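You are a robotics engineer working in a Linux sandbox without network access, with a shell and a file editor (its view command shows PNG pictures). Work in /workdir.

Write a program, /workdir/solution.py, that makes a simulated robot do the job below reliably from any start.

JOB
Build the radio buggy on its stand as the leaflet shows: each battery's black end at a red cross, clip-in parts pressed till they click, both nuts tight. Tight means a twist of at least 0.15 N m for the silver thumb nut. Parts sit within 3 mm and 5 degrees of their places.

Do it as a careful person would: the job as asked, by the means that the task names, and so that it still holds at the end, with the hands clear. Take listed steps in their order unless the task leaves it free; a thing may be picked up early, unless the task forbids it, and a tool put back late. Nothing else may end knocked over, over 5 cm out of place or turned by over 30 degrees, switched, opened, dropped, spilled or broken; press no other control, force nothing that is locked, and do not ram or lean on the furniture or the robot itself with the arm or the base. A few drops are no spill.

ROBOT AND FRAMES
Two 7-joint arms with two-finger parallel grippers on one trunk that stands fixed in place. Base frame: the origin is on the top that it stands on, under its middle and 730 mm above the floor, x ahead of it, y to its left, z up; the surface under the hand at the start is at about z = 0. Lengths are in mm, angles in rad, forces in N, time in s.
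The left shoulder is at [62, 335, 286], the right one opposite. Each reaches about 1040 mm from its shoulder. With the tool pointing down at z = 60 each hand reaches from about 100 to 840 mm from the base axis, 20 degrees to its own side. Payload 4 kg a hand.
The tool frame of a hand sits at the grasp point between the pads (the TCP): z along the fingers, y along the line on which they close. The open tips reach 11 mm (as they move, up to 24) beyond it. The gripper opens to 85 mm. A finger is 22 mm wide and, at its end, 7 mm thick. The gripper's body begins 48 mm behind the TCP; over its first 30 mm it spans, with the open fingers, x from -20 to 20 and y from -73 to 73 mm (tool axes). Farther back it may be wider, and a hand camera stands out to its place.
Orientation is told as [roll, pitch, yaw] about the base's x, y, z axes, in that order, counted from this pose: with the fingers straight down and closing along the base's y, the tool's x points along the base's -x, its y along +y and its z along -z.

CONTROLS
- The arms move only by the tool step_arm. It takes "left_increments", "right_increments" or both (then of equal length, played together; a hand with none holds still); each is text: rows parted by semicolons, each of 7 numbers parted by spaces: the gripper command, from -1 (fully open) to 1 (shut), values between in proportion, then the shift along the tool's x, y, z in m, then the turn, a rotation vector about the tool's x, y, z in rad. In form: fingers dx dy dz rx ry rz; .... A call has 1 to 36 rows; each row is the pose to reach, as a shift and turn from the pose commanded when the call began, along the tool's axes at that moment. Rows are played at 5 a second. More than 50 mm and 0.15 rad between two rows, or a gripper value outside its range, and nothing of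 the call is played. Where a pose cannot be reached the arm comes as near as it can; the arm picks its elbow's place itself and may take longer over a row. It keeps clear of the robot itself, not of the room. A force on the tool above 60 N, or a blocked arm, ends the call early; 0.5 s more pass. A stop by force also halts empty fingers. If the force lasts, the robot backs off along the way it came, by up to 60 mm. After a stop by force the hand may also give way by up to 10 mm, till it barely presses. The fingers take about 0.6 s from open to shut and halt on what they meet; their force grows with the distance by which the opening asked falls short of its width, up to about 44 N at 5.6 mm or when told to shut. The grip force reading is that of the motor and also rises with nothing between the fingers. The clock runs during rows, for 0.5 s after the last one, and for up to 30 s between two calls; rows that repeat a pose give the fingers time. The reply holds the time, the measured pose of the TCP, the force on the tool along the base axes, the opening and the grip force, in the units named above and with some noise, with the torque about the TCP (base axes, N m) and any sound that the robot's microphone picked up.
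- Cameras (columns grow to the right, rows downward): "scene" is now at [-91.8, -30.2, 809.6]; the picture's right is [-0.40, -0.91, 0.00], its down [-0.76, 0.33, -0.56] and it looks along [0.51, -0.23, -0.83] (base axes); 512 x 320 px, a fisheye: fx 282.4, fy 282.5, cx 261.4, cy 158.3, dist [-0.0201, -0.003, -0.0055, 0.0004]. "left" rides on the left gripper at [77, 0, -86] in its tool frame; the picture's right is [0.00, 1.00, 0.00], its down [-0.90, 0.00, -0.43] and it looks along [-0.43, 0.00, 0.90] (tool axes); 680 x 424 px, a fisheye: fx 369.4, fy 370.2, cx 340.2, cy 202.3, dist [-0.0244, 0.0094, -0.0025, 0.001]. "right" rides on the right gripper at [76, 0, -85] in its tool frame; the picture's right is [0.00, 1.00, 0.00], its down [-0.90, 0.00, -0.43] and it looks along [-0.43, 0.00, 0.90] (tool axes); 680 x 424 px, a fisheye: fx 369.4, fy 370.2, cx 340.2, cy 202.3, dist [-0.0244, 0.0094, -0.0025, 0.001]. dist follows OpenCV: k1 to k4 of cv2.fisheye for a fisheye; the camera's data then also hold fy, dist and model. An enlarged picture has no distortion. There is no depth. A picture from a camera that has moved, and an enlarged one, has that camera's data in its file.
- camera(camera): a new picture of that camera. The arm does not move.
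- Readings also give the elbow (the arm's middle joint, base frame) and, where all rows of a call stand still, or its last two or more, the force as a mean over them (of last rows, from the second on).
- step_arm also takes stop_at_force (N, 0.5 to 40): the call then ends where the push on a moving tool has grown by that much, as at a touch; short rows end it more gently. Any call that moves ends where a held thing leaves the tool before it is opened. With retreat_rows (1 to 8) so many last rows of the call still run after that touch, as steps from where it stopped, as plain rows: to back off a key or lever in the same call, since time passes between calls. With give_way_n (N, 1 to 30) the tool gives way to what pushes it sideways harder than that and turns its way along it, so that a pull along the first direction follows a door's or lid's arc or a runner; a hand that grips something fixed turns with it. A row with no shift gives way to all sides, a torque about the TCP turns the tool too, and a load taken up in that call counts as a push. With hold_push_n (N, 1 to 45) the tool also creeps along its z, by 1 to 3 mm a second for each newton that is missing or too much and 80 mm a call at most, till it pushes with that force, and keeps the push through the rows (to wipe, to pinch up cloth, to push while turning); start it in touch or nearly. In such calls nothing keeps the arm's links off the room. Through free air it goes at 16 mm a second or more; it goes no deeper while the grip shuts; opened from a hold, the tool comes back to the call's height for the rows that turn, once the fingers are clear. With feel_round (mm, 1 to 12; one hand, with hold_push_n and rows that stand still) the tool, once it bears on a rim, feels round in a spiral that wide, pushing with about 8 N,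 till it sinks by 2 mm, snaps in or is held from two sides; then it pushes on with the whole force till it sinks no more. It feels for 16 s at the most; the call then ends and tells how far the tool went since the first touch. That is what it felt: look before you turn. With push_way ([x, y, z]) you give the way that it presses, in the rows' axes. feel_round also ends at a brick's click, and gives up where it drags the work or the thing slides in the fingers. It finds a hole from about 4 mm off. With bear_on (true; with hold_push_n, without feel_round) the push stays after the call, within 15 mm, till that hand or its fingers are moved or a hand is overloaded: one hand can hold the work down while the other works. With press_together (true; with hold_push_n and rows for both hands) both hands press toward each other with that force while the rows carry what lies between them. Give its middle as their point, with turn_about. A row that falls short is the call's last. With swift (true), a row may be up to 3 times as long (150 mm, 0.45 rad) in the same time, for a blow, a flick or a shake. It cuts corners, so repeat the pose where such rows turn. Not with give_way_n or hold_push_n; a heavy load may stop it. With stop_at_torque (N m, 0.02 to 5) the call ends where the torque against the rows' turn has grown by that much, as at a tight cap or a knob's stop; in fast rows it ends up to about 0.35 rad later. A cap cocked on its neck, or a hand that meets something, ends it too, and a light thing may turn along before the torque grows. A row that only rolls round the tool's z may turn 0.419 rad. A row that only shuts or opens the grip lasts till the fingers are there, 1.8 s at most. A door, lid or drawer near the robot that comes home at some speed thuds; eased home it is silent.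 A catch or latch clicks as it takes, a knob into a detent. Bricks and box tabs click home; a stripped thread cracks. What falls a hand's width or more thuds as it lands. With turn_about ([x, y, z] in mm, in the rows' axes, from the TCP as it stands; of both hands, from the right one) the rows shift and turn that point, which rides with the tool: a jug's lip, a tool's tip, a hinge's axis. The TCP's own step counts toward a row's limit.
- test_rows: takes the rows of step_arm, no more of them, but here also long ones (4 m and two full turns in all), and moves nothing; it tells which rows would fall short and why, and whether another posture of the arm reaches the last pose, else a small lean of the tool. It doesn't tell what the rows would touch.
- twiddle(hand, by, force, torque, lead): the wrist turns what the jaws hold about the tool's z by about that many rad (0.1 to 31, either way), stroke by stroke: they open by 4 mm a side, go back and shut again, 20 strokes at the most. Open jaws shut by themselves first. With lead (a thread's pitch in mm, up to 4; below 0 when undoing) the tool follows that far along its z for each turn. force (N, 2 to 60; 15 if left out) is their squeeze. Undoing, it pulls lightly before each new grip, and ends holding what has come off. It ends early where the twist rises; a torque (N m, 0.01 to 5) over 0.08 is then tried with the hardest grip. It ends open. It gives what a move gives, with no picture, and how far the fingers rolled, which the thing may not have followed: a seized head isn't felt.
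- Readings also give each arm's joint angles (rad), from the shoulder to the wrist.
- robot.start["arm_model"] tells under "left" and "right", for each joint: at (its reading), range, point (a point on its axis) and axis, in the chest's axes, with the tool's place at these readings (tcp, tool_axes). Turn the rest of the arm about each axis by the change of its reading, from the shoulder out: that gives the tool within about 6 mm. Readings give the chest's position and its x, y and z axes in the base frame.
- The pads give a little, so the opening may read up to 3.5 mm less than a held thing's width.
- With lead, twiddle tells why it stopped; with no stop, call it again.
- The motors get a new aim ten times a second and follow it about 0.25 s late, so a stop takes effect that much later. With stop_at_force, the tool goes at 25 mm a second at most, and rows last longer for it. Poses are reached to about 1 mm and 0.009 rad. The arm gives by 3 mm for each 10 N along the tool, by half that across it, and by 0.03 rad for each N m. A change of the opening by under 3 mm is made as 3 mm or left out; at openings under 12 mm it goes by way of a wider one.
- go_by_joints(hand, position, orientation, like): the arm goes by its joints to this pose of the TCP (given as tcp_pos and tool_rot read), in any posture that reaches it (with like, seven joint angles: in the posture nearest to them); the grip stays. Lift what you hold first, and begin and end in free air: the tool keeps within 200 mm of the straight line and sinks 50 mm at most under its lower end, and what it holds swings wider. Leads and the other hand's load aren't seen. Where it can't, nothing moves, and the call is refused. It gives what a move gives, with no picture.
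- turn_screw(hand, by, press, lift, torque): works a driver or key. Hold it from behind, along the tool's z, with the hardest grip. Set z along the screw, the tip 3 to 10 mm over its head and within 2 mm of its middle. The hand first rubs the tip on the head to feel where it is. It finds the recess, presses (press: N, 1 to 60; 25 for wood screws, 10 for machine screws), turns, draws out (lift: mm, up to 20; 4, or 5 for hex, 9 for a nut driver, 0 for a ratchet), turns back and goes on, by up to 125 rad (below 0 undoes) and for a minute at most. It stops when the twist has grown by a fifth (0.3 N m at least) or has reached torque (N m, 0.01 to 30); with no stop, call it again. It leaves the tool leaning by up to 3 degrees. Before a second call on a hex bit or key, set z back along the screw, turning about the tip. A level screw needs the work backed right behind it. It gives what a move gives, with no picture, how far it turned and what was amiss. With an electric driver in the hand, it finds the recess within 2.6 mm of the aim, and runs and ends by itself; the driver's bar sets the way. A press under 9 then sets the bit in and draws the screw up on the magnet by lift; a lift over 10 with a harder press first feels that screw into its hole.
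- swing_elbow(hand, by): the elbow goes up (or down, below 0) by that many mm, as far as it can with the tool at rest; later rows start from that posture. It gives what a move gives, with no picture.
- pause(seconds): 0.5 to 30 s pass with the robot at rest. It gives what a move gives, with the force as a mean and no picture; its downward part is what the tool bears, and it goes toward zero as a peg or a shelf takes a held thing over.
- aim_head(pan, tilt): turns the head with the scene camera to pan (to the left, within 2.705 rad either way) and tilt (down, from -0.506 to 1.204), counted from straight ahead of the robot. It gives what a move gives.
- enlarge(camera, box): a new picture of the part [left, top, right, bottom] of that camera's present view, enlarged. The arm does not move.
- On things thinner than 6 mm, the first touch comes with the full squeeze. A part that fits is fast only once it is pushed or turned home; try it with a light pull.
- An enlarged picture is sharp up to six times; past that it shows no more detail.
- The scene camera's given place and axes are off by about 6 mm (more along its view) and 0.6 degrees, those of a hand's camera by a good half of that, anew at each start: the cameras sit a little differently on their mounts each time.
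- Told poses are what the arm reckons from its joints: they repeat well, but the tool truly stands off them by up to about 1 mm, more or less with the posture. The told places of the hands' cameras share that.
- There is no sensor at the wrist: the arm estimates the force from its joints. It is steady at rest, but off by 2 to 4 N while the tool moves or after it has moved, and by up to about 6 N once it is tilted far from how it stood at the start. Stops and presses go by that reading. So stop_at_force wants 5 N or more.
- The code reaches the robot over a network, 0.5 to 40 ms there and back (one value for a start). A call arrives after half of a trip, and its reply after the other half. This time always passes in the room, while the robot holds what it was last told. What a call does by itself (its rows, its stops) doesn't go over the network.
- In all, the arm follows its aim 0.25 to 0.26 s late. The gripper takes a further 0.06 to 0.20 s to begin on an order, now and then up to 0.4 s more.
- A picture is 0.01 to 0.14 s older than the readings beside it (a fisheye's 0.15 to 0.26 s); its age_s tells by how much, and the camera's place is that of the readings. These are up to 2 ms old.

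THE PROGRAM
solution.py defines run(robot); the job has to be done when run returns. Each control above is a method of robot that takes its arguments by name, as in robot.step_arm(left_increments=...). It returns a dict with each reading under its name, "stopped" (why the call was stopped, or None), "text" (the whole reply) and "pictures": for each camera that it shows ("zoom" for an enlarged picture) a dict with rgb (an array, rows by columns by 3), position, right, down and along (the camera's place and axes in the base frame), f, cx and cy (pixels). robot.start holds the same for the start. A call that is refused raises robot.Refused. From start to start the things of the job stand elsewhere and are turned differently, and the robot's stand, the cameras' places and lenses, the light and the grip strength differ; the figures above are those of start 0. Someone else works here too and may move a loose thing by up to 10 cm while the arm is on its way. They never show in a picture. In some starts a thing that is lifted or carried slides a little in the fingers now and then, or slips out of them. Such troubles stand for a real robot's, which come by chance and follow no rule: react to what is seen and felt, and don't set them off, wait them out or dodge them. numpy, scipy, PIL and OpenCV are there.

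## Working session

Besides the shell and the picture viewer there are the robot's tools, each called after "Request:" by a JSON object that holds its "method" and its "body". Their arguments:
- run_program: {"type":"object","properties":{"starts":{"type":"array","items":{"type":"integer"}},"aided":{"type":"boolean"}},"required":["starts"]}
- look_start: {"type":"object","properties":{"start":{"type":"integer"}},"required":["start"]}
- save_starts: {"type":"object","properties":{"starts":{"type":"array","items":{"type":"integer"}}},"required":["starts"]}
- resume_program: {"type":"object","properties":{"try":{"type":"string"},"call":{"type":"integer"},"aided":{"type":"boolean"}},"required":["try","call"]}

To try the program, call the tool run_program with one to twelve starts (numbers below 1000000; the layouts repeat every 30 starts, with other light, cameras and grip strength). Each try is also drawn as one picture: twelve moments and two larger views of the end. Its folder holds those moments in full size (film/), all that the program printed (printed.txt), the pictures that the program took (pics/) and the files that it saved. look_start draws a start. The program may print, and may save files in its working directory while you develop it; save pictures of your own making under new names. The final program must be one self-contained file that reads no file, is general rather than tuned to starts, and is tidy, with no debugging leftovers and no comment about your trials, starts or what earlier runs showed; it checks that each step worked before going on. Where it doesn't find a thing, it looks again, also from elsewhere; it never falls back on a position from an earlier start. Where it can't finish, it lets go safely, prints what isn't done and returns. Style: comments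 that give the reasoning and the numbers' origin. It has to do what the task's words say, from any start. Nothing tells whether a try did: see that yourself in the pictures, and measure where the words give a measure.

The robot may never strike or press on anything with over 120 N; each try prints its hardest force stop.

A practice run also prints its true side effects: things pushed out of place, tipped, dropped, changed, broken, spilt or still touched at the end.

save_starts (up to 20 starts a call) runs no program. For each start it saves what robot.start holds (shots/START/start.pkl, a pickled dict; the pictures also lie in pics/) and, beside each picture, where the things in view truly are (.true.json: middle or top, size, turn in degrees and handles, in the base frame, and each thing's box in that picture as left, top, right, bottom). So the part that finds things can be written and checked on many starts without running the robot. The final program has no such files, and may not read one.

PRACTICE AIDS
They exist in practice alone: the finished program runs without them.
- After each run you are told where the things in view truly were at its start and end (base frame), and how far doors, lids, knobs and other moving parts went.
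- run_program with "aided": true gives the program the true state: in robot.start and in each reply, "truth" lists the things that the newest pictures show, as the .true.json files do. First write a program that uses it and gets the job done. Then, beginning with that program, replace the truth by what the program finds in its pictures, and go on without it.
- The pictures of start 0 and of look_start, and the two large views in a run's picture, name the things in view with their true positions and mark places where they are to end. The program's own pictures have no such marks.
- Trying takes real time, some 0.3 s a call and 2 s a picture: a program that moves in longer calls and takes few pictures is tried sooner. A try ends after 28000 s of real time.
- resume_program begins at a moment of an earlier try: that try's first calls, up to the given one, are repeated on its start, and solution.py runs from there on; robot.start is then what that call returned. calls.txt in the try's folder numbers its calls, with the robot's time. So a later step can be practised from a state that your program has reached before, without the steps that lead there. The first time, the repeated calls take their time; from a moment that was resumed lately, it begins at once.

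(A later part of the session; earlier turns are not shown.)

```bash
cd /workdir; head -34 runs/044_start77/log.txt | cut -c1-330; echo; awk '/CHECKPOINT 0 /{f=1} /CHECKPOINT 1 /{f=0} f' runs/044_start41/log.txt | grep -v 'went\|study' | cut -c1-150 | tail -14; grep -B7 -A3 'fingers missed' runs/044_start41/log.txt | cut -c1-170
```

```text
   7    1.1  room (array([-177, -900]), array([630, 438])) (array([ 209.91, -142.76,   31.77]), np.float64(-89.0)) (array([337.55, 101.71,   0.1 ]), np.float64(0.0)) (array([ 348.69, -434.38,   -0.42]), np.float64(0.0)) (array([ 406.25, -185.08,    0.  ]), np.float64(3.0))
   8   13.2  went left 0.01 [457.1 328.7 582.2] took 7.92 at [-0.   -0.1  -0.01  1.2   0.01  1.5  -0.  ]
   9   21.1  went right 0.03 [ 389.2 -553.5  581.3] took 7.86 at [-0.57 -0.1   0.02  1.2   0.01  1.5  -0.  ]
  16   22.1  room (array([-177, -900]), array([630, 438])) (array([ 209.91, -142.75,   31.76]), np.float64(-89.0)) (array([337.58, 102.75,   0.08]), np.float64(0.0)) (array([ 348.73, -434.43,   -0.41]), np.float64(0.0)) (array([ 406.25, -185.08,    0.  ]), np.float64(3.0))
  17   27.4  went left 0.04 [452.   55.3 341.7] took 2.69 at [ 0.39  0.34 -0.48  1.4   0.34  1.34  0.62]
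  18   29.9  went left 0.02 [ 183.6 -133.4  160.5] took 2.50 at [ 0.74  0.78 -1.01  1.6   0.71  1.16  1.23]
  19   29.9  calibrate left 0.76 [ 212.39 -149.59   27.21]
  20   39.4  went left 0.01 [ 205.7 -116.2  126.5] took 4.72 at [ 0.56  0.78 -1.07  1.83  0.89  0.9   2.63]
  21   39.4  calibrate left 0.78 [ 211.09 -151.81   31.43]
  22   40.8  went left 0.01 [ 201.3 -106.7  160.1] took 0.93 at [ 0.52  0.72 -1.14  1.82  0.82  0.96  2.67]
  23   43.4  went left 0.04 [ 222.8 -142.5  112.1] took 2.60 at [ 0.76  0.58 -0.59  2.05  1.01  0.28  2.72]
  24   46.1  went left 0.01 [ 206.3 -138.9  152.3] took 2.70 at [ 1.03  0.43 -0.01  2.27  1.12 -0.41  2.85]
  25   49.6  went left 0.04 [ 107.6 -214.6  151.6] took 3.50 at [ 1.31  0.6   0.2   1.8   2.09 -0.8   1.95]
  26   53.0  went left 0.01 [ 209.3 -165.6  147.7] took 3.40 at [ 1.66  0.77  0.5   1.34  3.   -1.23  1.09]
REFUSED go_by_joints it found no way there; nothing moved {'hand': 'left', 'position': array([ 208.74, -161.72,  151.92]), 'orientation': array([ 0.  ,  0.24, -2.3 ]), 'like': array([ 1.86,  0.87,  0.93,  1.36,  2.69, -1.3 ,  1.34])} from [209.3, -165.6, 147.7] [1.655, 0.771, 0.496, 1.337, 3.002, -1.229, 1.093]
  27   54.2  went left 0.03 [ 209.9 -159.2  144.8] took 1.20 at [ 1.75  0.81  0.69  1.35  2.87 -1.26  1.2 ]
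REFUSED go_by_joints it found no way there; nothing moved {'hand': 'left', 'position': array([ 208.74, -161.72,  151.92]), 'orientation': array([ 0.  ,  0.24, -2.3 ]), 'like': array([ 1.86,  0.87,  0.93,  1.36,  2.69, -1.3 ,  1.34])} from [209.9, -159.2, 144.8] [1.745, 0.813, 0.688, 1.347, 2.866, -1.26, 1.197]
  28   55.2  went left 0.02 [ 209.6 -158.9  146.9] took 1.00 at [ 1.79  0.84  0.79  1.35  2.79 -1.28  1.25]
REFUSED go_by_joints it found no way there; nothing moved {'hand': 'left', 'position': array([ 208.74, -161.72,  151.92]), 'orientation': array([ 0.  ,  0.24, -2.3 ]), 'like': array([ 1.86,  0.87,  0.93,  1.36,  2.69, -1.3 ,  1.34])} from [209.6, -158.9, 146.9] [1.792, 0.836, 0.787, 1.351, 2.794, -1.281, 1.255]
  35   56.4  room (array([-174, -900]), array([630, 438])) (array([ 314.02, -483.18,    0.  ]), np.float64(-94.0)) (array([ 384.2 , -174.04,    0.  ]), np.float64(-9.0))
  36   60.6  went left 0.07 [334.9  -8.  142.3] took 2.52 at [ 1.73  0.79  1.14  1.75  2.62 -1.08  1.83]
  37   64.2  went left 0.03 [ 334.6 -138.3  117.5] took 3.60 at [ 1.59  0.69  0.83  1.84  2.22 -0.64  0.86]
  38   67.6  went left 0.01 [ 360.5 -184.9  146.6] took 3.40 at [ 1.48  0.6   0.56  1.93  1.77 -0.21 -0.09]
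  39   73.9  went left 0.02 [329.1   0.5 149.9] took 6.30 at [ 1.26  0.41  0.02  2.12  0.93  0.65 -2.02]
  40   77.5  went left 0.01 [499.6 164.4 354.4] took 3.60 at [ 0.64  0.15  0.02  1.66  0.46  1.07 -1.  ]
  41   81.1  went left 0.07 [457.6 329.  582.1] took 3.60 at [ 0.07 -0.1   0.06  1.2   0.01  1.5  -0.01]
  42   81.8  went right 0.03 [ 389.1 -553.2  581.5] took 0.70 at [-0.57 -0.1   0.02  1.2   0.01  1.5  -0.  ]
  49   82.8  room (array([-174, -900]), array([633, 438])) (array([ 211.26, -144.1 ,   31.93]), np.float64(-90.0)) (array([339.43, 101.72,   0.1 ]), np.float64(0.0)) (array([ 349.58, -433.01,    0.28]), np.float64(-0.0)) (array([ 408.28, -183.27,    0.  ]), np.float64(3.0))
  50   87.8  went left 0.03 [454.1  53.  339.8] took 2.62 at [ 0.42  0.34 -0.45  1.4   0.35  1.33  0.63]
  51   90.3  went left 0.02 [ 186.4 -135.3  155.4] took 2.50 at [ 0.74  0.79 -1.    1.59  0.72  1.17  1.24]
  52   90.3  calibrate left 0.76 [ 208.78 -149.37   31.4 ]
  53   95.3  went left 0.01 [ 205.4 -116.   125.9] took 4.71 at [ 0.56  0.78 -1.07  1.83  0.89  0.9   2.62]
  54   95.3  calibrate left 0.79 [ 210.67 -151.64   32.33]
  55   96.8  went left 0.01 [ 200.8 -105.   159.8] took 1.04 at [ 0.52  0.72 -1.14  1.83  0.82  0.96  2.66]

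 146  471.8  line up [-0.62 -0.6  -0.05] [0.02 0.24 0.52]
 148  474.6  down False [ 0.68 -0.3  -0.85] [1.3 1.1 3.3]
 149  477.1  pushed [ 0.78 -0.8  -1.25] [-0.4  5.5 26. ]
 153  481.6  buggy 0.86 [0.12 0.81 0.24] 0.08
 153  481.6  placed 0.95 [-0.83  0.26 -0.52] 0.94 1.20
 157  488.8  pressed 27 [-0.22 -0.54 -2.16] [-3.1  5.3 26.9]
 159  489.9  buggy 0.83 [0.31 0.94 0.41] -0.14
 159  489.9  placed 0.96 [-0.7   0.27 -0.2 ] 0.92 1.20
 163  496.6  pressed 40 [-0.12  0.56 -2.56] [-6.   9.9 41. ]
 165  497.7  buggy 0.84 [0.45 0.87 0.11] -0.21
 165  497.7  placed 0.96 [-0.76  0.26 -0.23] 0.96 1.20
 169  504.5  pressed 40 [-0.22 -0.24 -2.26] [-5.4  7.1 39.8]
 171  505.6  buggy 0.83 [0.81 0.98 0.58] -0.18
 171  505.6  placed 0.96 [-0.79  0.34 -0.21] 0.94 1.20
 321  900.8  inspect axle clamp axle(181,334,12)0.89
 321  900.8  plan axle clamp right 1.58 True 0.02 0.00 0
 322  917.7  went left 0.01 [449.5 408.1 581.9] took 8.52 at [-0.21 -0.1  -0.01  1.2   0.    1.5  -0.  ]
 324  922.2  went right 0.02 [613.  -94.3 394.6] took 3.05 at [ 0.37  0.54 -0.16  0.9   0.17  1.47 -0.54]
 325  925.4  went right 0.05 [196.5 342.2  94.3] took 3.20 at [ 1.29  1.17 -0.32  0.59  0.3   1.43 -1.06]
 326  925.4  approach 0.83 0.22 0.01 9.90
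 329  929.9  grasp False 0.00 28 [ 0.08 -0.41  0.32] [-1.5  1.2  0.8]
 331  932.5  TROUBLE axle clamp the fingers missed it
 332  935.8  went right 0.01 [615.6 -98.6 395.3] took 3.17 at [ 0.34  0.54 -0.16  0.89  0.14  1.47 -0.53]
 333  938.9  went right 0.03 [ 388.9 -553.6  582.1] took 3.10 at [-0.57 -0.1   0.03  1.2   0.    1.5  -0.01]
 334  947.4  went left 0.09 [205.4 289.3 243. ] took 8.47 at [ 0.45 -0.12 -0.08  2.23  0.13  1.27 -2.68]
```

```bash
cd /workdir; ls; ls runs | tail -8; wc -l src/*; grep -n "def calibrate" -A75 src/g_work.py
```

```text
pics
runs
shots
solution.py
src
start0
tools
view
043_start31
043_start32
043_start41
043_start77
044_start41
044_start43
044_start46
044_start77
   249 src/a_geom.py
   269 src/b_models.py
   214 src/c_vision.py
   245 src/d_arm.py
   501 src/e_room.py
   364 src/f_find.py
   203 src/g_work.py
   534 src/h_build.py
    17 src/z_main.py
  2596 total
46:    def calibrate(self, hand):
47-        """Finds how the hand's camera truly sits, and the chassis with it, by looking at that from several sides."""
48-        room, chassis, shots = self.room, self.room.chassis, []
49-        room.make_way(hand)
50-        side = np.sign(hand.chain.shoulder[1])
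51-        # Four views from different sides and distances tell the camera's offset from the chassis' place.
52-        for bearing, tilt, distance in ((0, 0.45, 230), (-1.5, 0.6, 200), (-3.0, 0.45, 170), (-2.3, 0.2, 240),
53-                                        (1.2, 0.45, 200), (-0.8, 0.5, 180), (2.3, 0.45, 220)):
54-            pose = hand.pose_to_see(chassis.pose[:3, 3], side * bearing, tilt, distance)
55-            joints, _ = room.posture(hand, [pose], FULL_GAP, low=True, like=hand.joints)
56-            if joints is None or len(shots) == 4:
57-                continue
58-            room.travel(hand, joints)
59-            view = hand.look(chassis.outline())
60-            # The head's view may be 15 mm off, too far for edges to be matched; the colours bring it nearer.
61-            top = top_view(room, view, chassis.middle, 260)
62-            lying = shift(-chassis.pose[:3, 3] * (1, 1, 0)) @ chassis.pose
63-            seen = Thing(CHASSIS, (*top.match(CHASSIS, [lying], top.lifted(chassis.middle, 0)), chassis.pose)[0])
64-            support = fit([view], seen, [], (8, 8, 8, 0.02, 0.02, 0.03), (10, 5, 2.5, 1.2, 0.6))
65-            note('calibrate', hand.name, support, seen.pose[:3, 3], view=view, things=[seen])
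66-            if support > 0.55:
67-                shots.append((view.told, inv(view.pose) @ seen.pose))
68-                hand.mount.offset, chassis.pose = solve_mount(shots, chassis.pose)
69-        note('mount', len(shots), hand.mount.offset[:3, 3], np.degrees(rotvec(hand.mount.offset)), chassis.pose[:3, 3], np.degrees(rotvec(chassis.pose)))
70-        if len(shots) < 3:
71-            raise Trouble('the chassis cannot be made out')
72-
73-    def aim(self, point, sights, distance):
74-        """Brings a hand's camera to a sight of the point that is easily reached and unblocked; returns the hand.
75-
76-        sights: the bearings and tilts to choose from, each with its cost.
77-        """
78-        room, found = self.room, []
79-        options = [(cost + 0.4 * np.linalg.norm(hand.chain.shoulder - point) / 200, k, hand, bearing, tilt)
80-                   for k, (hand, (bearing, tilt, cost)) in enumerate(itertools.product(room.hands, sights))]
81-        for cost, k, hand, bearing, tilt in sorted(options):
82-            if found and cost > min(found)[0]:
83-                break
84-            pose = hand.pose_to_see(point, bearing, tilt, distance, above=0.17)
85-            eye = carry(pose, hand.camera[:3, 3])
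86-            rays = point + 25 * BALL * (1, 1, 0) - eye
87-            blocked = np.any([thing.cast(eye, rays)[0] < 0.9 for thing in room.tall], axis=0).mean()
88-            joints, awkward = room.posture(hand, [pose], FULL_GAP, low=True, margin=20)
89-            if joints is not None and blocked < 0.5:
90-                cost += 4 * blocked + awkward + 0.2 * np.abs(joints - hand.joints).max()
91-                found.append((cost, k, hand, joints))
92-        if not found:
93-            raise Trouble('no camera can get a look at the place')
94-        _, _, hand, joints = min(found)
95-        room.make_way(hand)
96-        room.travel(hand, joints)
97-        if hand.asked_gap < FULL_GAP:
98-            hand.set_gap(FULL_GAP)
99-        return hand
100-
101-    def look_down(self, point, reach, slant=0):
102-        """A top view of all within reach of the point, from as nearly overhead as can be, or else with this slant."""
103-        sights = [(bearing, tilt, 3 * abs(tilt - slant)) for bearing in STEPS[::2] for tilt in (0, 0.25, 0.5, 0.75)]
104-        hand = self.aim(point, sights, 330)
105-        return top_view(self.room, hand.look(point + reach * BALL * (1, 1, 0)), point, reach + 15)
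106-
107-    def search(self, needed, wanted, around, slant=0, guesses=(), thorough=False):
108-        """Looks over the table, outwards from a point, until the needed kinds are all there.
109-
110-        Wanted ones are noted on the way. thorough: also looks for a part that has fallen on other things.
111-        """
112-        room = self.room
113-        (near, right), (far, left) = room.table
114-        xs, ys = np.arange(near + 40, far - 40, 30), np.arange(right + 40, left - 40, 30)
115-        unseen = np.array(list(itertools.product(xs, ys, [0])))
116-        unseen = unseen[np.min([thing.clearance(unseen + 10 * Z) for thing in room.tall], axis=0) > 30]
117-
118-        def lacking():
119-            families = collections.Counter(kind.family for kind in needed)
120-            families.subtract(part.kind.family for part in room.parts)
121-            return [kind for kind in needed if families[kind.family] > 0]
```

```bash
cd /workdir; cat tools/lg.sh; cat tools/sm.py | head -50; ls runs/044_start41 | head -30; grep -n "CHECKPOINT" runs/044_start41/printed.txt | head
```

```text
#!/bin/bash
# lg.sh RUN [width] [regex to keep]
grep -v -E "went (left|right)|calibrate|REFUSED" $(ls /workdir/runs/$1/log.txt 2>/dev/null || ls /workdir/runs/$1*/log.txt) | grep -E "${3:-.}" | sed -e 's/stopped in row \([0-9]*\) (.* hand): the force on the tool changed by as much as was asked.*/FORCE STOP/' -e 's/^ *\([0-9]*\) *[0-9.]* */\1 /' -e 's/  */ /g; s/\[ /[/g; s/ \]/]/g' | cut -c1-${2:-170}
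#!/usr/bin/env python3
# sm.py RUN... : anomalies of dev runs
import sys, glob, re
for arg in sys.argv[1:]:
  for d in sorted(glob.glob('/workdir/runs/%s*' % arg)):
    try: L = open(d + '/log.txt').read().split('\n')
    except OSError: continue
    print('==', d.split('/')[-1]); step = '-'; out = []; last = ''
    for l in L:
        t = re.sub(r' +', ' ', l).strip().replace('[ ', '[').replace(' ]', ']'); w = t.split(' ')
        if t.startswith('CHECKPOINT'): step = w[1]; last = t; continue
        if len(w) > 2 and w[0].isdigit(): t = w[0] + ' ' + ' '.join(w[2:]); w = t.split(' ')
        nums = lambda s: [float(x) for x in re.findall(r'-?\d+\.?\d*', s)]
        bad = False
        if 'TROUBLE' in t or 'REFUSED' in t or 'Error' in t or 'Trouble' in t or 'Missing' in t or 'no look' in t: bad = True
        elif re.search(r'pop|thud|crack|left the tool|out of reach|blocked|above|short', t) and '<' in t and not ('left the tool' in t and step in '13'): bad = True
        elif len(w) > 1:
            if w[1] == 'plan' and ' False ' in t: bad = True
            if w[1] == 'felt': bad = True
            if w[1] == 'settle': bad = True
            if w[1] == 'approach' and (float(w[2]) < 0.65 or float(w[3]) > 4): bad = True
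            if w[1] == 'buggy' and (float(w[2]) < 0.55 or max(map(abs, nums(t)[2:5])) > 2): bad = True
            if w[1] == 'placed' and (float(w[2]) < 0.68 or nums(t)[5] - float(w[2]) > 0.13 or max(map(abs, nums(t)[2:4])) > 1.5): bad = True
            if w[1] == 'in' and (max(nums(t)[1:5]) < 0.62 or max(map(abs, nums(t)[5:8])) > 2.5 or max(map(abs, nums(t)[8:11])) > 3): bad = True
            if w[1] == 'mount' and int(w[2]) < 4: bad = True
            if w[1] == 'down' and w[2] == 'True' and nums(t)[3] > 6: bad = True
        if bad: print(' s%s %s' % (step, t[:190]))
    print(' ', last, '|', open(d + '/printed.txt').read().strip().split('\n')[-1][:150] if glob.glob(d + '/printed.txt') else '')
calls.txt
fault.txt
film
film.png
log.txt
n0019_1.pkl
n0022_2.pkl
n0025_3.pkl
n0027_4.pkl
n0032_5.pkl
n0036_6.pkl
n0040_7.pkl
n0042_8.pkl
n0046_9.pkl
n0049_10.pkl
n0051_11.pkl
n0053_12.pkl
n0057_13.pkl
n0059_14.pkl
n0063_15.pkl
n0065_16.pkl
n0069_17.pkl
n0071_18.pkl
n0074_19.pkl
n0077_20.pkl
n0080_21.pkl
n0085_22.pkl
n0091_23.pkl
n0096_24.pkl
n0099_25.pkl
```

```bash
cd /workdir; awk '/CHECKPOINT 1/{exit} {print}' runs/044_start41/log.txt | grep -v -E "went (left|right)|calibrate" | sed -e 's/  */ /g; s/\[ /[/g; s/ \]/]/g' | cut -c1-210 | tail -130
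```

```text
 7 1.1 room (array([-75, -900]), array([741, 543])) (array([311. , -43.44, 31.99]), np.float64(-90.0)) (array([440.86, 204.49, 0.07]), np.float64(-177.0)) (array([450.08, -335.66, 0.03]), np.float64(-1.0)) (arr
 16 22.5 room (array([-75, -900]), array([744, 543])) (array([311.25, -43.56, 31.97]), np.float64(-90.0)) (array([443.8 , 203.96, -0.03]), np.float64(180.0)) (array([450.13, -336.21, -0.09]), np.float64(-1.0)) 
 27 54.3 mount 4 [-0.24 -0.98 3.98] [-0.07 -0.07 -0.05] [310.35 -49.78 32.17] [0.06 -0.1 -89.74]
 42 89.2 mount 4 [1.17 -2.96 -0.73] [0.1 0.2 0.05] [309.73 -49.84 31.99] [0.06 -0.1 -89.69]
 46 100.0 rack [439.42 200.07 0.01] -179.87
 49 107.5 rack [450.67 -344.65 -0.01] 0.50
 51 111.8 crosses [(0.26, -0.0), (0.36, -0.0), (0.28, -0.0)]
 53 113.0 search [323.47 -56.28 0.] 828 bumper(396,-40,6)0.99 wing(208,-148,11)0.90 nut(424,-154,14)0.95 battery(382,95,6)0.89 motor(155,117,7)0.70
 57 145.5 search [323.47 183.72 0.] 766 rear(207,130,23)0.78 cover(458,333,14)0.72 axle(180,334,11)0.80 front(294,260,23)0.86 battery(323,170,6)0.93 battery(440,250,16)0.95 battery(382,93,5)0.86
 59 162.9 search [113.47 3.72 0.] 697 rear(206,131,23)0.88 wing(209,-148,11)0.80
 63 187.8 search [323.47 -266.28 0.] 617 body(241,-361,16)0.91 receiver(362,-327,8)0.94 wing(206,-149,11)0.83 nut(422,-153,14)0.97 aerial(451,-342,57)0.84
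 65 209.2 search [83.47 -206.28 0.] 589 body(241,-361,16)0.91 wing(208,-147,12)0.88 battery(261,-78,39)0.62
 69 228.8 search [563.47 243.72 0.] 523 cover(458,331,14)0.81 battery(439,249,16)0.91
 71 239.0 search [113.47 153.72 0.] 498 rear(206,132,23)0.79
 74 260.1 search [353.47 -476.28 0.] 408 body(241,-361,16)0.91 receiver(361,-329,8)0.97 aerial(449,-344,57)0.82
 77 275.0 search [233.47 393.72 0.] 355 front(295,260,23)0.84 axle(181,334,12)0.82 motor(146,258,7)0.89
 80 295.3 search [563.47 -386.28 0.] 310 receiver(361,-329,8)0.97 nut(629,-342,14)0.90 aerial(450,-345,57)0.88
 80 295.3 parts 16
CHECKPOINT 0 call 81 cpu 127 mem 444
DROPS {2: 1, 10: 1, 14: 1}
 85 313.0 inspect motor motor(146,258,7)0.96
 85 313.0 plan motor right 5.37 False 0.26 0.26 2
 91 359.3 approach 0.92 1.25 0.01 1.52
 94 363.8 grasp False 20.10 20 [-0.38 0.34 -0.13] [-0.4 1.6 0.7]
 96 364.9 in hand [0.92 0.95 0.95 0.95] [0. 0. 0.] [0. 0. -0.]
 99 370.7 in hand [0.91 0.97 0.97 0.97] [-0.05 -0.15 0.37] [0.12 0.21 -0.22]
 103 376.1 plan motor left 3.13 True 0.79 0.78 1
 109 391.1 approach 0.97 0.39 0.00 1.07
 112 395.8 grasp False 34.00 34.00 [-0.02 0.42 -0.25] [1.4 0.4 -0.5]
 114 397.0 in hand [0.9 0.97 0.97 0.97] [-0.3 0.01 -0.08] [0.42 0.04 -0.79]
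 115 399.2 <go_by_joints> stopped (left hand): the held thing left the tool; the commanded pose is now the measured one
 115 399.2 TROUBLE motor stopped (left hand): the held thing left the tool; the commanded pose is now the measured one
 122 411.9 search [203.47 -26.28 0.] 857 bumper(396,-40,6)0.99 rear(205,131,23)0.78 wing(208,-148,11)0.89 battery(381,95,6)0.87 motor(162,-9,7)0.78
 124 428.8 inspect motor motor(161,-9,9)0.91
 124 428.8 study motor(161,-9,9)0.91
 126 438.6 study+
 126 438.6 settle level motor(161,-8,8)0.91
 126 438.6 plan motor left 0.45 True 0.01 0.00 1
 132 454.0 approach 0.91 1.89 0.02 2.33
 135 459.0 grasp False 34.00 34.00 [-0.3 0.57 -0.14] [0.3 -0.9 -0.7]
 137 460.2 in hand [0.89 0.94 0.95 0.93] [0.42 -0.22 -0.74] [0.1 -0.13 -0.29]
 141 465.4 in hand [0.87 0.84 0.85 0.83] [0. 0. 0.] [-0. 0. -0.]
 141 465.4 buggy 0.83 [-0.14 0.86 0.55] -0.16
 141 465.4 line up [-1.04 -0.08 11.59] [0.06 0.11 -0.12]
 143 468.3 down False [0.06 0.62 0.89] [0.8 1.6 5.7]
 144 470.8 pushed [0.26 -0.08 -1.71] [-2.2 5.4 27.6]
 146 471.8 in hand [0.82 0.9 0.91 0.87] [-0.87 -0.18 -0.54] [0.52 -0.04 -0.23]
 146 471.8 buggy 0.78 [0.15 0.5 0.74] 0.05
 146 471.8 line up [-0.62 -0.6 -0.05] [0.02 0.24 0.52]
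 148 474.6 down False [0.68 -0.3 -0.85] [1.3 1.1 3.3]
 149 477.1 pushed [0.78 -0.8 -1.25] [-0.4 5.5 26.]
 153 481.6 buggy 0.86 [0.12 0.81 0.24] 0.08
 153 481.6 placed 0.95 [-0.83 0.26 -0.52] 0.94 1.20
 157 488.8 pressed 27 [-0.22 -0.54 -2.16] [-3.1 5.3 26.9]
 159 489.9 buggy 0.83 [0.31 0.94 0.41] -0.14
 159 489.9 placed 0.96 [-0.7 0.27 -0.2] 0.92 1.20
 163 496.6 pressed 40 [-0.12 0.56 -2.56] [-6. 9.9 41.]
 165 497.7 buggy 0.84 [0.45 0.87 0.11] -0.21
 165 497.7 placed 0.96 [-0.76 0.26 -0.23] 0.96 1.20
 169 504.5 pressed 40 [-0.22 -0.24 -2.26] [-5.4 7.1 39.8]
 171 505.6 buggy 0.83 [0.81 0.98 0.58] -0.18
 171 505.6 placed 0.96 [-0.79 0.34 -0.21] 0.94 1.20
```

```bash
cd /workdir; cat src/h_build.py
```

```text
# ---------------------------------------------------------------- the work

class Step:
    """A part's place in the chassis' frame.

    entry: the height over that place from which it has to be well in line. rest: how high over it it comes to rest
    before it is pressed or screwed home; tilt: how askew it may be until then.
    let_go: the height at which the fingers leave it, where they have no room further down.
    """

    def __init__(self, kind, place, entry, clips=True, rest=1.2, tilt=0.13, let_go=0):
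        self.kind, self.place, self.entry, self.clips = kind, place, entry, clips
        self.rest, self.tilt, self.let_go = rest, tilt, let_go

    def goal(self, chassis):
        """The part's pose when the fingers leave it."""
        return shift(self.let_go * Z) @ chassis.pose @ self.place


def leaflet_steps(battery_yaws):
    """The leaflet's steps in their order. The places follow from the seats, bays and posts of the chassis.

    The fingers have no room in the battery bays, so a battery is let go on the bay's walls and pressed in afterwards.
    """
    return [
        Step(MOTOR, shift(-66, -6.5, 13), 4),
        Step(REAR_AXLE, shift(AXLES[0], 0, 13), 10, clips=False, rest=0),
        Step(COVER, shift(-76, 0, 0), 25),
        Step(FRONT_AXLE, shift(AXLES[1], 0, 13), 9, clips=False, rest=0),
        Step(CLAMP, shift(AXLES[1], 0, 0), 6),
        *(Step(BATTERY, shift(BAY_MIDDLE, y, 7) @ turn(Z * yaw), 12, rest=4, tilt=0.35, let_go=7 if y else 12.5)
          for y, yaw in zip(BAYS, battery_yaws)),
        Step(BUMPER, shift(110, 0, 0), 11),
        Step(RECEIVER, shift(38, 0, 0), 5),
        Step(BODY, shift(0, 0, 32), 16, clips=False, rest=0),
        *(Step(NUT, shift(x, 0, 35), 14, clips=False, rest=4.5, tilt=0.2) for x in POSTS),
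        Step(AERIAL, shift(-76, 13, 35.6), 9),
        Step(WING, shift(-110.4, 0, 0), 35)]


def battery_yaws(view, chassis):
    """For each bay, the turn that brings a battery's black end to the red cross."""
    def redness(x, y):
        tone = tones(sample(view.log, view.pixels(carry(chassis.pose, [(x, y, 0) + 3 * BALL * (1, 1, 0)]))))
        return tone[..., 1].mean()
    note('crosses', [(round(float(redness(BAY_MIDDLE + 16, y)), 2), round(float(redness(BAY_MIDDLE - 16, y)), 2)) for y in BAYS], view=view)
    return [0 if redness(BAY_MIDDLE + 16, y) > redness(BAY_MIDDLE - 16, y) else np.pi for y in BAYS]


CLIP_FORCE = 27     # N; the stiffest clips need about 20
NUT_TORQUE = 0.3    # N m; twice what is asked, as the wrist feels the twist only to about 0.1
PITCH = 0.8         # of the M5 posts


class Builder:
    """Carries out the steps."""

    def __init__(self, robot):
        self.session = Session(robot)
        self.hands = [Hand(self.session, name) for name in ('left', 'right')]
        self.room = Room(self.hands)
        self.lookout = Lookout(self.session, self.room)
        self.steps = leaflet_steps([0] * len(BAYS))     # those still to do
        self.held = None        # the plan by which a hand holds a part
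        self.tried = False      # whether the present part has been to its place
        self.turned = 0.0       # how far it has been screwed down since
        self.detours = 0        # how often something has been put down or pushed for its sake
        self.doubts = []        # what could not be made sure of
        self.lost = None        # a part that has slipped out of the hand
        self.last_seen = None   # where to begin looking for a part that has gone

    @property
    def wanted(self):
        return [step.kind for step in self.steps]

    @property
    def least_support(self):
        """A true fit at close range has 0.7 or more. A poorer one calls for another grip, unless none does better."""
        return max(0.45, 0.62 - 0.04 * len(self.room.misses))

    def prepare(self):
        """Finds the room, reads the battery bays and looks for all parts."""
        lookout, room = self.lookout, self.room
        for pan in (0, -0.3, 0.3):
            try:
                lookout.get_bearings(pan)
                break
            except Trouble as trouble:
                print(f'getting the bearings: {trouble}')
        else:
            raise Hopeless('the chassis is not to be found')
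        bays = lookout.look_down(room.chassis.pose[:3, 3], 70).views[0]
        self.steps = leaflet_steps(battery_yaws(bays, room.chassis))
        self.last_seen = room.chassis.middle
        lookout.search(self.wanted, self.wanted, self.last_seen)

    def do_next(self):
        """Fits the next part; whatever goes wrong, it begins again with a look at how things are."""
        room, step = self.room, self.steps[0]
        room.misses, room.dead_ends, self.session.sounds = [], [], []
        self.tried, self.turned, self.detours = False, 0.0, 0
        for _ in range(14):
            try:
                part = self.locate(step)
                # A battery may have fallen into another bay; they can be filled in any order.
                alike = [other for other in self.steps if other.kind is step.kind]
                step = next((other for other in alike if self.sits(part, other)), alike[0])
                sitting = self.sits(part, step)
                if not sitting:
                    self.bring(part, step)
                self.fasten(part, step, sitting)
                break
            except (Trouble, self.session.robot.Refused) as trouble:
                print(f'{step.kind.name}: {trouble}')
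                note('TROUBLE', step.kind.name, trouble)
                self.recover()
        else:
            raise Trouble(f'the {step.kind.name} could not be fitted')
        # From now on it is a piece of the buggy.
        room.chassis = Thing(Solid(room.chassis.solid.pieces + moved(step.place, part.solid.pieces)), room.chassis.pose)
        self.steps.remove(step)
        for other in self.steps:
            if other.kind is step.kind:     # beside the middle battery, the fingers have as little room as in its bay
                other.let_go = max(other.let_go, step.let_go)
        room.parts = [other for other in room.parts if other is not part and other.kind in self.wanted]

    # ------------------------------------------------------------ taking

    def locate(self, step):
        """A part for this step, as it lies now."""
        room, kind = self.room, step.kind
        place = room.chassis.pose @ step.place
        guesses = [Part(kind, shift(step.rest * Z) @ place)] if self.tried else []
        family = [other for other in dict.fromkeys(self.wanted) if other.family is kind.family]
        if self.lost:
            # Even if there is another like it: it may have fallen on the buggy.
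            like = [part.kind for part in (self.lost, *room.parts) if part.kind.family is self.lost.kind.family]
            self.lost = None
            self.lookout.search(like, self.wanted, self.last_seen, 0, guesses, thorough=True)
        # The lamp's glare may hide a part from one side, so the looks change their slant.
        for k, slant in enumerate((0, 0.3, 0.55, 0, 0.55)):
            self.lookout.search(family, self.wanted, self.last_seen, slant, guesses, thorough=k > 1 or self.tried)
            known = [part for part in room.parts if part.kind.family is kind.family]
            known.sort(key=lambda part: (part.kind is not kind, np.linalg.norm(part.middle - place[:3, 3])))
            for part in known:
                self.last_seen = part.middle
                part = self.lookout.inspect(part, kind, self.wanted, slant, guesses)
                if part is not None:
                    return part
        raise Hopeless(f'the {kind.name} is nowhere to be seen')

    def sits(self, part, step):
        """Whether the part is so near its place that it only has to be fastened."""
        place = self.room.chassis.pose @ step.place
        pose = part.pose_like(place)
        off = (pose - place)[:3, 3]
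        return np.linalg.norm(off[:2]) < 3 and abs(off[2]) < step.rest + 4 and apart(pose, place)[1] < step.tilt

    def bring(self, part, step):
        """Takes the part, by way of the table if need be, and sets it into its place."""
        room = self.room
        raised, fitted = Thing(part.solid, shift(8 * Z) @ part.pose), Thing(part.solid, room.chassis.pose @ step.place)
        # In the way is what lies on it, and what it would come down on or shut in: wheels stand out over the table.
        for other in room.parts:
            skin = carry(other.pose, other.solid.skin(4))
            on_top = other.middle[2] > part.middle[2] and raised.clearance(skin).min() < -1
            if other is not part and (on_top or fitted.clearance(skin, 40).min() < 30):
                self.clear_away(other)
        hand = None     # that already stands before the part
        for _ in range(6):
            plan, direct = plan_next(room, part, step.goal(room.chassis), hand)
            if plan is None:
                for other in room.touching(part, 25):
                    if other in room.parts and other.kind is not part.kind:
                        self.clear_away(other)
                self.shove(part)
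                raise Trouble('there was no way to grip it')
            note('plan', part.kind.name, plan.hand.name, plan.cost, direct, *(np.arccos(-(pose @ plan.grip)[2, 2] * 0.99999) for pose in (plan.start, plan.goal)), plan.hold.axis)
            hand = plan.hand
            if self.approach(plan):
                self.grasp(plan)
                if direct:
                    return self.put_in(plan, step)
                self.put_down(plan)
                hand = None
        raise Trouble('it cannot be brought to its place')

    def clear_away(self, other):
        """Moves a part that is in the way to a free spot, after which things have to be looked at again."""
        room, kind = self.room, other.kind
        other = self.lookout.inspect(other, kind, self.wanted)
        if other is not None:
            step = next(step for step in self.steps if step.kind is kind)
            plan = plan_stopover(Site(room, other, other.pose), Site(room, other, step.goal(room.chassis)))
            if plan is None:
                self.shove(other)
            elif self.approach(plan):
                self.grasp(plan)
                self.put_down(plan)
        raise Trouble(f'the {kind.name} was in the way')

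    def shove(self, part):
        """Pushes a part that cannot be gripped sideways with shut fingers, so that it comes to lie otherwise."""
        room = self.room
        self.count_detour()
        hand, joints, start, end = plan_shove(room, part)
        room.make_way(hand)
        room.set_gap(hand, 0)
        room.travel(hand, joints)
        room.misses.append(start)
        # Much more than this would tip the chassis out of its stand.
        if not hand.feel(start, 6, speed=25):
            hand.feel(end, 7)
        note('shoved', start[:3, 3], end[:3, 3], hand.pose[:3, 3], hand.read('ft_force'))
        hand.slide(between(hand.pose, start, 0.1) @ shift(-50 * Z), speed=60)

    def count_detour(self):
        self.detours += 1
        if self.detours > 8:
            raise Hopeless(f'moving things about brings the {self.steps[0].kind.name} no nearer to its place')

    def approach(self, plan):
        """Brings the hand before the part and looks at it; tells whether the plan still holds."""
        room, hand, part = self.room, plan.hand, plan.part
        room.make_way(hand)
        part.pose = plan.start
        gap = min(FULL_GAP, plan.hold.width + plan.opening)
        planned = part.pose @ plan.grip
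        # It counts as a miss until the part is in the hand.
        room.misses.append(planned)
        poses = [planned @ shift(-BACK_OFF * Z), planned, shift(40 * Z) @ planned]
        joints, _ = room.posture(hand, poses, round(gap), margin=6, care=0.3)
        if joints is None:
            raise Trouble('it is out of reach')
        room.set_gap(hand, gap)
        room.travel(hand, joints)
        view = hand.look(part.outline(20))
        support = fit([view], part, room.things, lying_doubt(part, 3, 0.05), (5, 2.5, 1.2, 0.6))
        tool = part.pose @ plan.grip
        distance, angle = apart(tool, planned)
        room_left = free_depth(tool, room.skin_near(part.middle, but=part), (round(plan.hold.gap), round(gap)), 0.7)
        note('approach', support, distance, angle, room_left, view=view, things=[part])
        if support < self.least_support:
            raise Trouble('it does not lie as it did')
        room.misses.pop()
        return distance < 20 and angle < 0.2 and room_left > -0.5

    def grasp(self, plan):
        """Closes the fingers on the part and lifts it."""
        hand, part = plan.hand, plan.part
        tool, gap = part.pose @ plan.grip, hand.asked_gap
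        hand.slide(tool @ shift(-28 * Z))
        met = hand.feel(tool, 12, speed=25)
        if not met:
            hand.set_gap(0)
        note('grasp', met, hand.gap, plan.hold.width, (inv(tool) @ hand.pose)[:3, 3], hand.read('ft_force'))
        if met or not plan.hold.least_gap < hand.gap < plan.hold.width + 1.5:
            self.room.misses.append(tool)
            hand.set_gap(gap)
            hand.slide(tool @ shift(-BACK_OFF * Z))
            raise Trouble('the fingers met something' if met else 'the fingers missed it')
        # The fingers have centred it between them.
        centre = carry(inv(hand.pose) @ part.pose, np.eye(3)[plan.hold.axis] * np.mean(plan.hold.span))
        plan.grip = inv(part.pose) @ hand.pose @ shift(centre[1] * Y)
        self.held = plan
        hand.slide(shift(40 * Z) @ hand.pose)
        self.check_grip(plan)

    def check_held(self, plan):
        plan.part.pose = plan.hand.pose @ inv(plan.grip)
        if plan.hand.gap < plan.hold.least_gap:
            raise Trouble('it has slipped out')

    def check_grip(self, plan, also=(), suspect=False):
        """Measures how the part sits in the fingers, in a picture that takes in these points too; returns that.

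        suspect: there is reason to think that it has slid.
        """
        self.check_held(plan)
        hand, part, hold = plan.hand, plan.part, plan.hold
        view = hand.look(np.vstack([part.outline(8), *also]))
        solid = part.solid
        if hold.squash:
            solid = Solid(moved(np.diag(1 + np.eye(4)[hold.axis] * (hand.gap / hold.width - 1)), solid.pieces))
        others = [thing for thing in self.room.things if thing is not part]
        # Between flat pads it can only slide in their plane, and turn in it. One view tells that turn badly,
        # so a larger change is believed only where it fits clearly better.
        spins = part.kind.round_about is not None and abs(part.kind.round_about[hold.axis]) > 0.9
        before, support = part.pose, fit([view], Thing(solid, part.pose), others, np.ones(6), ())
        supports = [support]  #DEV
        for slide, twist, reach, gain in ((0.7, 0.006, (3,), 0.04), (2, 0.05, (5, 2.5), 0.04),
                                          (6, 0.2, (12, 6, 3), 0.04 if suspect else 0.12)):
            held, doubt = Thing(solid, before), (slide, 0.3, slide, 0.006, 0.001 if spins else twist, 0.006)
            better = fit([view], held, others, doubt, (*reach, 1.2, 0.6), hand.pose)
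            supports.append(better)  #DEV
            if better > support + gain:
                support, part.pose = better, held.pose
        note('in hand', np.round(supports, 2), hand.pose[:3, :3].T @ (part.middle - carry(before, part.solid.middle)), np.degrees(rotvec(inv(hand.pose) @ part.pose @ plan.grip)), view=view, things=[Thing(solid, part.pose)])
        if support < self.least_support:
            raise Trouble('it cannot be made out between the fingers')
        plan.grip = inv(part.pose) @ hand.pose
        return view

    # ------------------------------------------------------------ putting

    def carry_over(self, plan, height):
        """Takes the part to this height over its goal, or higher if the hand is among things there."""
        room, hand, load = self.room, plan.hand, (plan.part, plan.grip)
        tool, gap = plan.goal @ plan.grip, round(hand.gap)
        found = [room.posture(hand, [shift((height + rise) * Z) @ tool, tool], gap, load, margin=6, care=0.3)[0]
                 for rise in (0, 15, 35)]
        found = [joints for joints in found if joints is not None]
        if not found:
            raise Trouble('its place is out of reach')
        room.travel(hand, max(found, key=lambda joints: min(MARGIN, room.spare(hand, [joints], gap, load)[0])), load)

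    def let_go(self, plan):
        hand = plan.hand
        plan.part.pose = hand.pose @ inv(plan.grip)
        self.held, self.last_seen = None, plan.part.middle
        hand.set_gap(max(hand.gap, plan.hold.width) + LET_GO)
        hand.slide(hand.pose @ shift(-BACK_OFF * Z), speed=80)

    def put_down(self, plan):
        """Sets the part on the table."""
        self.carry_over(plan, 25)
        self.check_grip(plan)
        plan.hand.slide(shift(5 * Z) @ plan.goal @ plan.grip)
        plan.hand.feel(shift(-0.3 * Z) @ plan.goal @ plan.grip, 6)
        self.let_go(plan)
        plan.part.pose = plan.goal
        self.count_detour()

    def recover(self):
        """Gets the hands empty: a part that is still held goes back to the table as it was picked up."""
        room, plan = self.room, self.held
        if plan is None:
            return
        hand, part = plan.hand, plan.part
        room.misses.append(plan.start @ plan.grip)
        under = np.r_[carry(plan.start, part.solid.middle)[:2], carry(plan.start, part.solid.corners)[:, 2].min()]
        goals = [shift(spot - under) @ plan.start for spot in free_spots(room, part)]
        goals = [goal for goal in goals if has_room(room, part, goal)]
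        # Its old place comes first, unless that was on the buggy.
        if room.level(plan.start[:3, 3]) < DECK - 8:
            goals.insert(0, plan.start)
        for goal in goals:
            plan.goal = goal
            try:
                self.check_held(plan)
                if room.spare(hand, hand.joints[None], round(hand.gap), (part, plan.grip))[0] < 8:
                    hand.slide(shift(35 * Z) @ hand.pose, speed=60)
                self.carry_over(plan, 30)
                break
            except Trouble:
                continue
        if hand.gap > plan.hold.least_gap:
            hand.feel(shift(-hand.pose[2, 3] * Z) @ hand.pose, 6, speed=25)
            self.let_go(plan)
        else:
            self.held, self.last_seen, self.lost = None, part.middle, part
            room.parts.remove(part)
            hand.slide(shift(40 * Z) @ hand.pose, speed=80)

    def buggy_in(self, view, part, pieces=()):
        """The buggy as this view shows it. The errors of arm and camera are in that, and drop out against the part's.

        pieces: those of the part, where it counts as a piece of the buggy.
        """
        room = self.room
        seen = Thing(Solid([*room.chassis.solid.pieces, *pieces]), room.chassis.pose)
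        others = [thing for thing in room.things[1:] if not (pieces and thing is part)]
        # The arm is off by a millimetre or so, and the chassis can turn by half a degree in its stand.
        support = fit([view], seen, others, (1.2, 1.2, 0.4, 0.002, 0.002, 0.01))
        note('buggy', support, (inv(room.chassis.pose) @ seen.pose)[:3, 3], np.degrees(rotvec(inv(room.chassis.pose) @ seen.pose)[2]), view=view, things=[seen, part])
        if support < 0.4:
            raise Trouble('the buggy does not look as it should')
        return Thing(room.chassis.solid, seen.pose)

    def line_up(self, plan, step, again):
        """Holds the part just over its place; returns the tool's pose that seats it."""
        room, hand, part = self.room, plan.hand, plan.part
        place = shift(-step.let_go * Z) @ inv(room.chassis.pose) @ plan.goal
        goal = room.chassis.pose @ place
        for height in (8, 5, 5, 5):
            tool = shift((step.entry + height) * Z) @ goal @ plan.grip
            # It goes down by feel, as the part may have slid on its way here.
            if tool[2, 3] > hand.aim[2, 3] - 5:
                hand.slide(tool)
            elif hand.feel(tool, 10, speed=25):
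                raise Trouble('it has met something over its place')
            view = self.check_grip(plan, [Thing(part.solid, goal).outline(25)], suspect=again)
            goal = self.buggy_in(view, part).pose @ place
            off = (part.pose - goal)[:3, 3]
            note('line up', off, np.degrees(rotvec(part.pose @ inv(goal))))
            askew = apart(part.pose_like(goal), goal)[1]
            if np.linalg.norm(off[:2]) < 2.5 and askew < 0.012 + 0.3 / part.solid.radius:
                break
        # Small turns are not followed well, so the rest of the way is a pure shift.
        tool = frame(*hand.aim[:3, :3].T, hand.pose[:3, 3] - off)
        if free_depth(shift(step.let_go * Z) @ tool, room.skin_near(tool[:3, 3], but=part), [round(hand.gap)], 0) < -3:
            raise Trouble('it has slid so that the fingers have no room')
        return tool

    @property
    def clicked(self):
        return self.session.sounds.count('snap') > self.session.sounds.count('pop')

    def put_in(self, plan, step):
        """Sets the part into its place, and pushes it home if the grip is good for that."""
        hand = plan.hand
        self.carry_over(plan, step.entry + 22 - step.let_go)
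        push, self.tried, self.turned = step.clips and plan.hold.firm and not step.let_go, True, 0.0
        for attempt in range(3):
            tool = self.line_up(plan, step, again=attempt > 0)
            hand.slide(shift((step.entry + 2) * Z) @ tool)
            met = hand.feel(shift((step.let_go - 2) * Z) @ tool, 8)
            self.check_held(plan)

            def caught():
                return hand.pose[2, 3] - tool[2, 3] > max(step.rest, step.let_go) + 3.5

            note('down', met, hand.pose[:3, 3] - tool[:3, 3], hand.read('ft_force'))
            down = (-hand.pose[2, :3]).tolist()
            if attempt and met and (push or caught()):
                hand.play([hand.aim] * 6, hold_push_n=CLIP_FORCE if push else 9, push_way=down, feel_round=3)
                note('felt round', hand.pose[:3, 3] - tool[:3, 3], hand.read('ft_force'))
            elif push and not caught():
                hand.play([hand.aim] * 10, hold_push_n=CLIP_FORCE, push_way=down)
                note('pushed', hand.pose[:3, 3] - tool[:3, 3], hand.read('ft_force'))
            if self.clicked or not caught() and (not push or attempt):
                # The arm is a spring that would jump as the fingers open. Drawing back further could unclip the part.
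                hand.slide(shift(-1.2 * Z * push) @ hand.pose)
                return self.let_go(plan)
        raise Trouble('it does not go into its place')

    # ------------------------------------------------------------ fastening

    def check_place(self, hand, part, step):
        """Makes sure that the part stands in its place; returns its pose as this hand sees it."""
        room = self.room
        height = 0 if self.clicked else max(0, step.rest - self.turned * PITCH / (2 * np.pi))
        place = shift(height * Z) @ step.place
        part.pose = room.chassis.pose @ place
        view = hand.look(part.outline(20))
        # One view mixes up height and sideways shift. So buggy and part are first fitted as one,
        # and the part counts as out of place only if it fits clearly better elsewhere.
        seen = self.buggy_in(view, part, moved(place, part.solid.pieces))
        others = [seen, *(thing for thing in room.things[1:] if thing is not part)]
        there, elsewhere = (Thing(part.solid, seen.pose @ place) for _ in range(2))
        support = fit([view], there, others, (0.4, 0.4, 0.8, 0.01, 0.01, 0.01), (1.5, 1, 0.6))
        rival = fit([view], elsewhere, others, (3, 3, 2, 0.06, 0.06, 0.06), (6, 3, 1.5, 0.6))
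        note('placed', support, (inv(seen.pose) @ there.pose - place)[:3, 3], rival, height, view=view, things=[there])
        if support < max(0.55, rival - 0.2):
            raise Trouble('it is not in its place')
        return there.pose

    def fasten(self, part, step, seen):
        """Presses or screws home a part that has been set in its place, and checks it.

        seen: it has just been seen to sit there.
        """
        hand = min(self.hands, key=lambda hand: np.linalg.norm(hand.pose[:3, 3] - part.middle))
        if step.kind is NUT:
            hand = self.screw(hand, part, step)
        for force in (CLIP_FORCE, 40, 40):
            if step.clips and not self.clicked:
                if not seen:
                    self.check_place(hand, part, step)
                hand, seen = self.press(hand, part, step, force), False
        self.check_place(hand, part, step)
        # Pulling at it to find out would lift the chassis off its stand.
        if step.clips and not self.clicked:
            self.doubts.append(f'the {step.kind.name} is pressed into its place, but no click was heard')

    def press(self, hand, part, step, force):
        """Presses on the part's top with shut fingers; returns the hand that did."""
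        room = self.room
        top = carry(room.chassis.pose @ step.place, Z * (200 - part.solid.cast(200 * Z, -Z[None])[0][0]))
        skin, found = room.skin_near(top, but=part), []
        for other, yaw in itertools.product(self.hands, STEPS[::2]):
            tool = frame(*(room.chassis.pose @ turn(Z * yaw) @ TOOL_DOWN)[:3, :3].T, top + tip_reach(0) * Z)
            free = free_depth(tool, skin, [0], 1.0)
            if free <= 0.5:
                continue
            joints, cost = room.posture(other, [shift(30 * Z) @ tool, tool], 0, like=other.joints)
            if joints is not None:
                found.append((cost + 5 * (other is not hand) - min(free, 5) / 3, len(found), other, joints, tool))
        if not found:
            raise Trouble('no finger can get at it')
        _, _, hand, joints, tool = min(found)
        room.make_way(hand)
        room.set_gap(hand, 0)
        room.travel(hand, joints)
        hand.feel(shift(-3 * Z) @ tool, 6, speed=25)
        hand.play([hand.aim] * 10, hold_push_n=force)
        note('pressed', force, hand.pose[:3, 3] - tool[:3, 3], hand.read('ft_force'))
        hand.slide(shift(45 * Z) @ tool)
        return hand

    def screw(self, hand, part, step):
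        """Twiddles a nut tight; returns the hand that did."""
        room, tight, found = self.room, 0, []
        # The fingers take the top 9 mm of it, which keeps them over the cabin as they turn.
        grip = shift(0, 0, 19 + tip_reach(26)) @ TOOL_DOWN
        over = shift(35 * Z) @ room.chassis.pose @ step.place @ grip
        for other, yaw in itertools.product(self.hands, STEPS[::6]):
            joints, cost = room.posture(other, [over @ turn(Z * yaw)], 40)
            if joints is not None:
                found.append((cost + 1.5 * (other is not hand), len(found), other, joints))
        if not found:
            raise Trouble('no hand can stand upright over it')
        _, _, hand, joints = min(found)
        joints[6] = 0       # the wrist then has room for strokes either way
        room.make_way(hand)
        for _ in range(8):
            room.set_gap(hand, 38)
            room.travel(hand, joints)
            tool = frame(*hand.aim[:3, :3].T, (self.check_place(hand, part, step) @ grip)[:3, 3])
            if hand.feel(tool, 12, speed=25):
                hand.slide(shift(35 * Z) @ hand.pose)
                raise Trouble('the fingers met something')
            text = self.session.call('twiddle', hand=hand.name, by=31, force=15, torque=NUT_TORQUE, lead=PITCH)['text']
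            hand.aim, hand.asked_gap = hand.pose, hand.gap
            self.turned += sum(map(float, re.findall(r'fingers rolled: ([\d.]+)', text)))
            note('twiddled', hand.pose[:3, 3] - tool[:3, 3], hand.gap, hand.joints)
            hand.slide(shift(35 * Z) @ hand.pose)
            # A nut that is really tight stops a second try as well.
            tight = tight + 1 if 'rose to the torque' in text else 0
            if tight == 2:
                return hand
        raise Trouble('it does not get tight')
```

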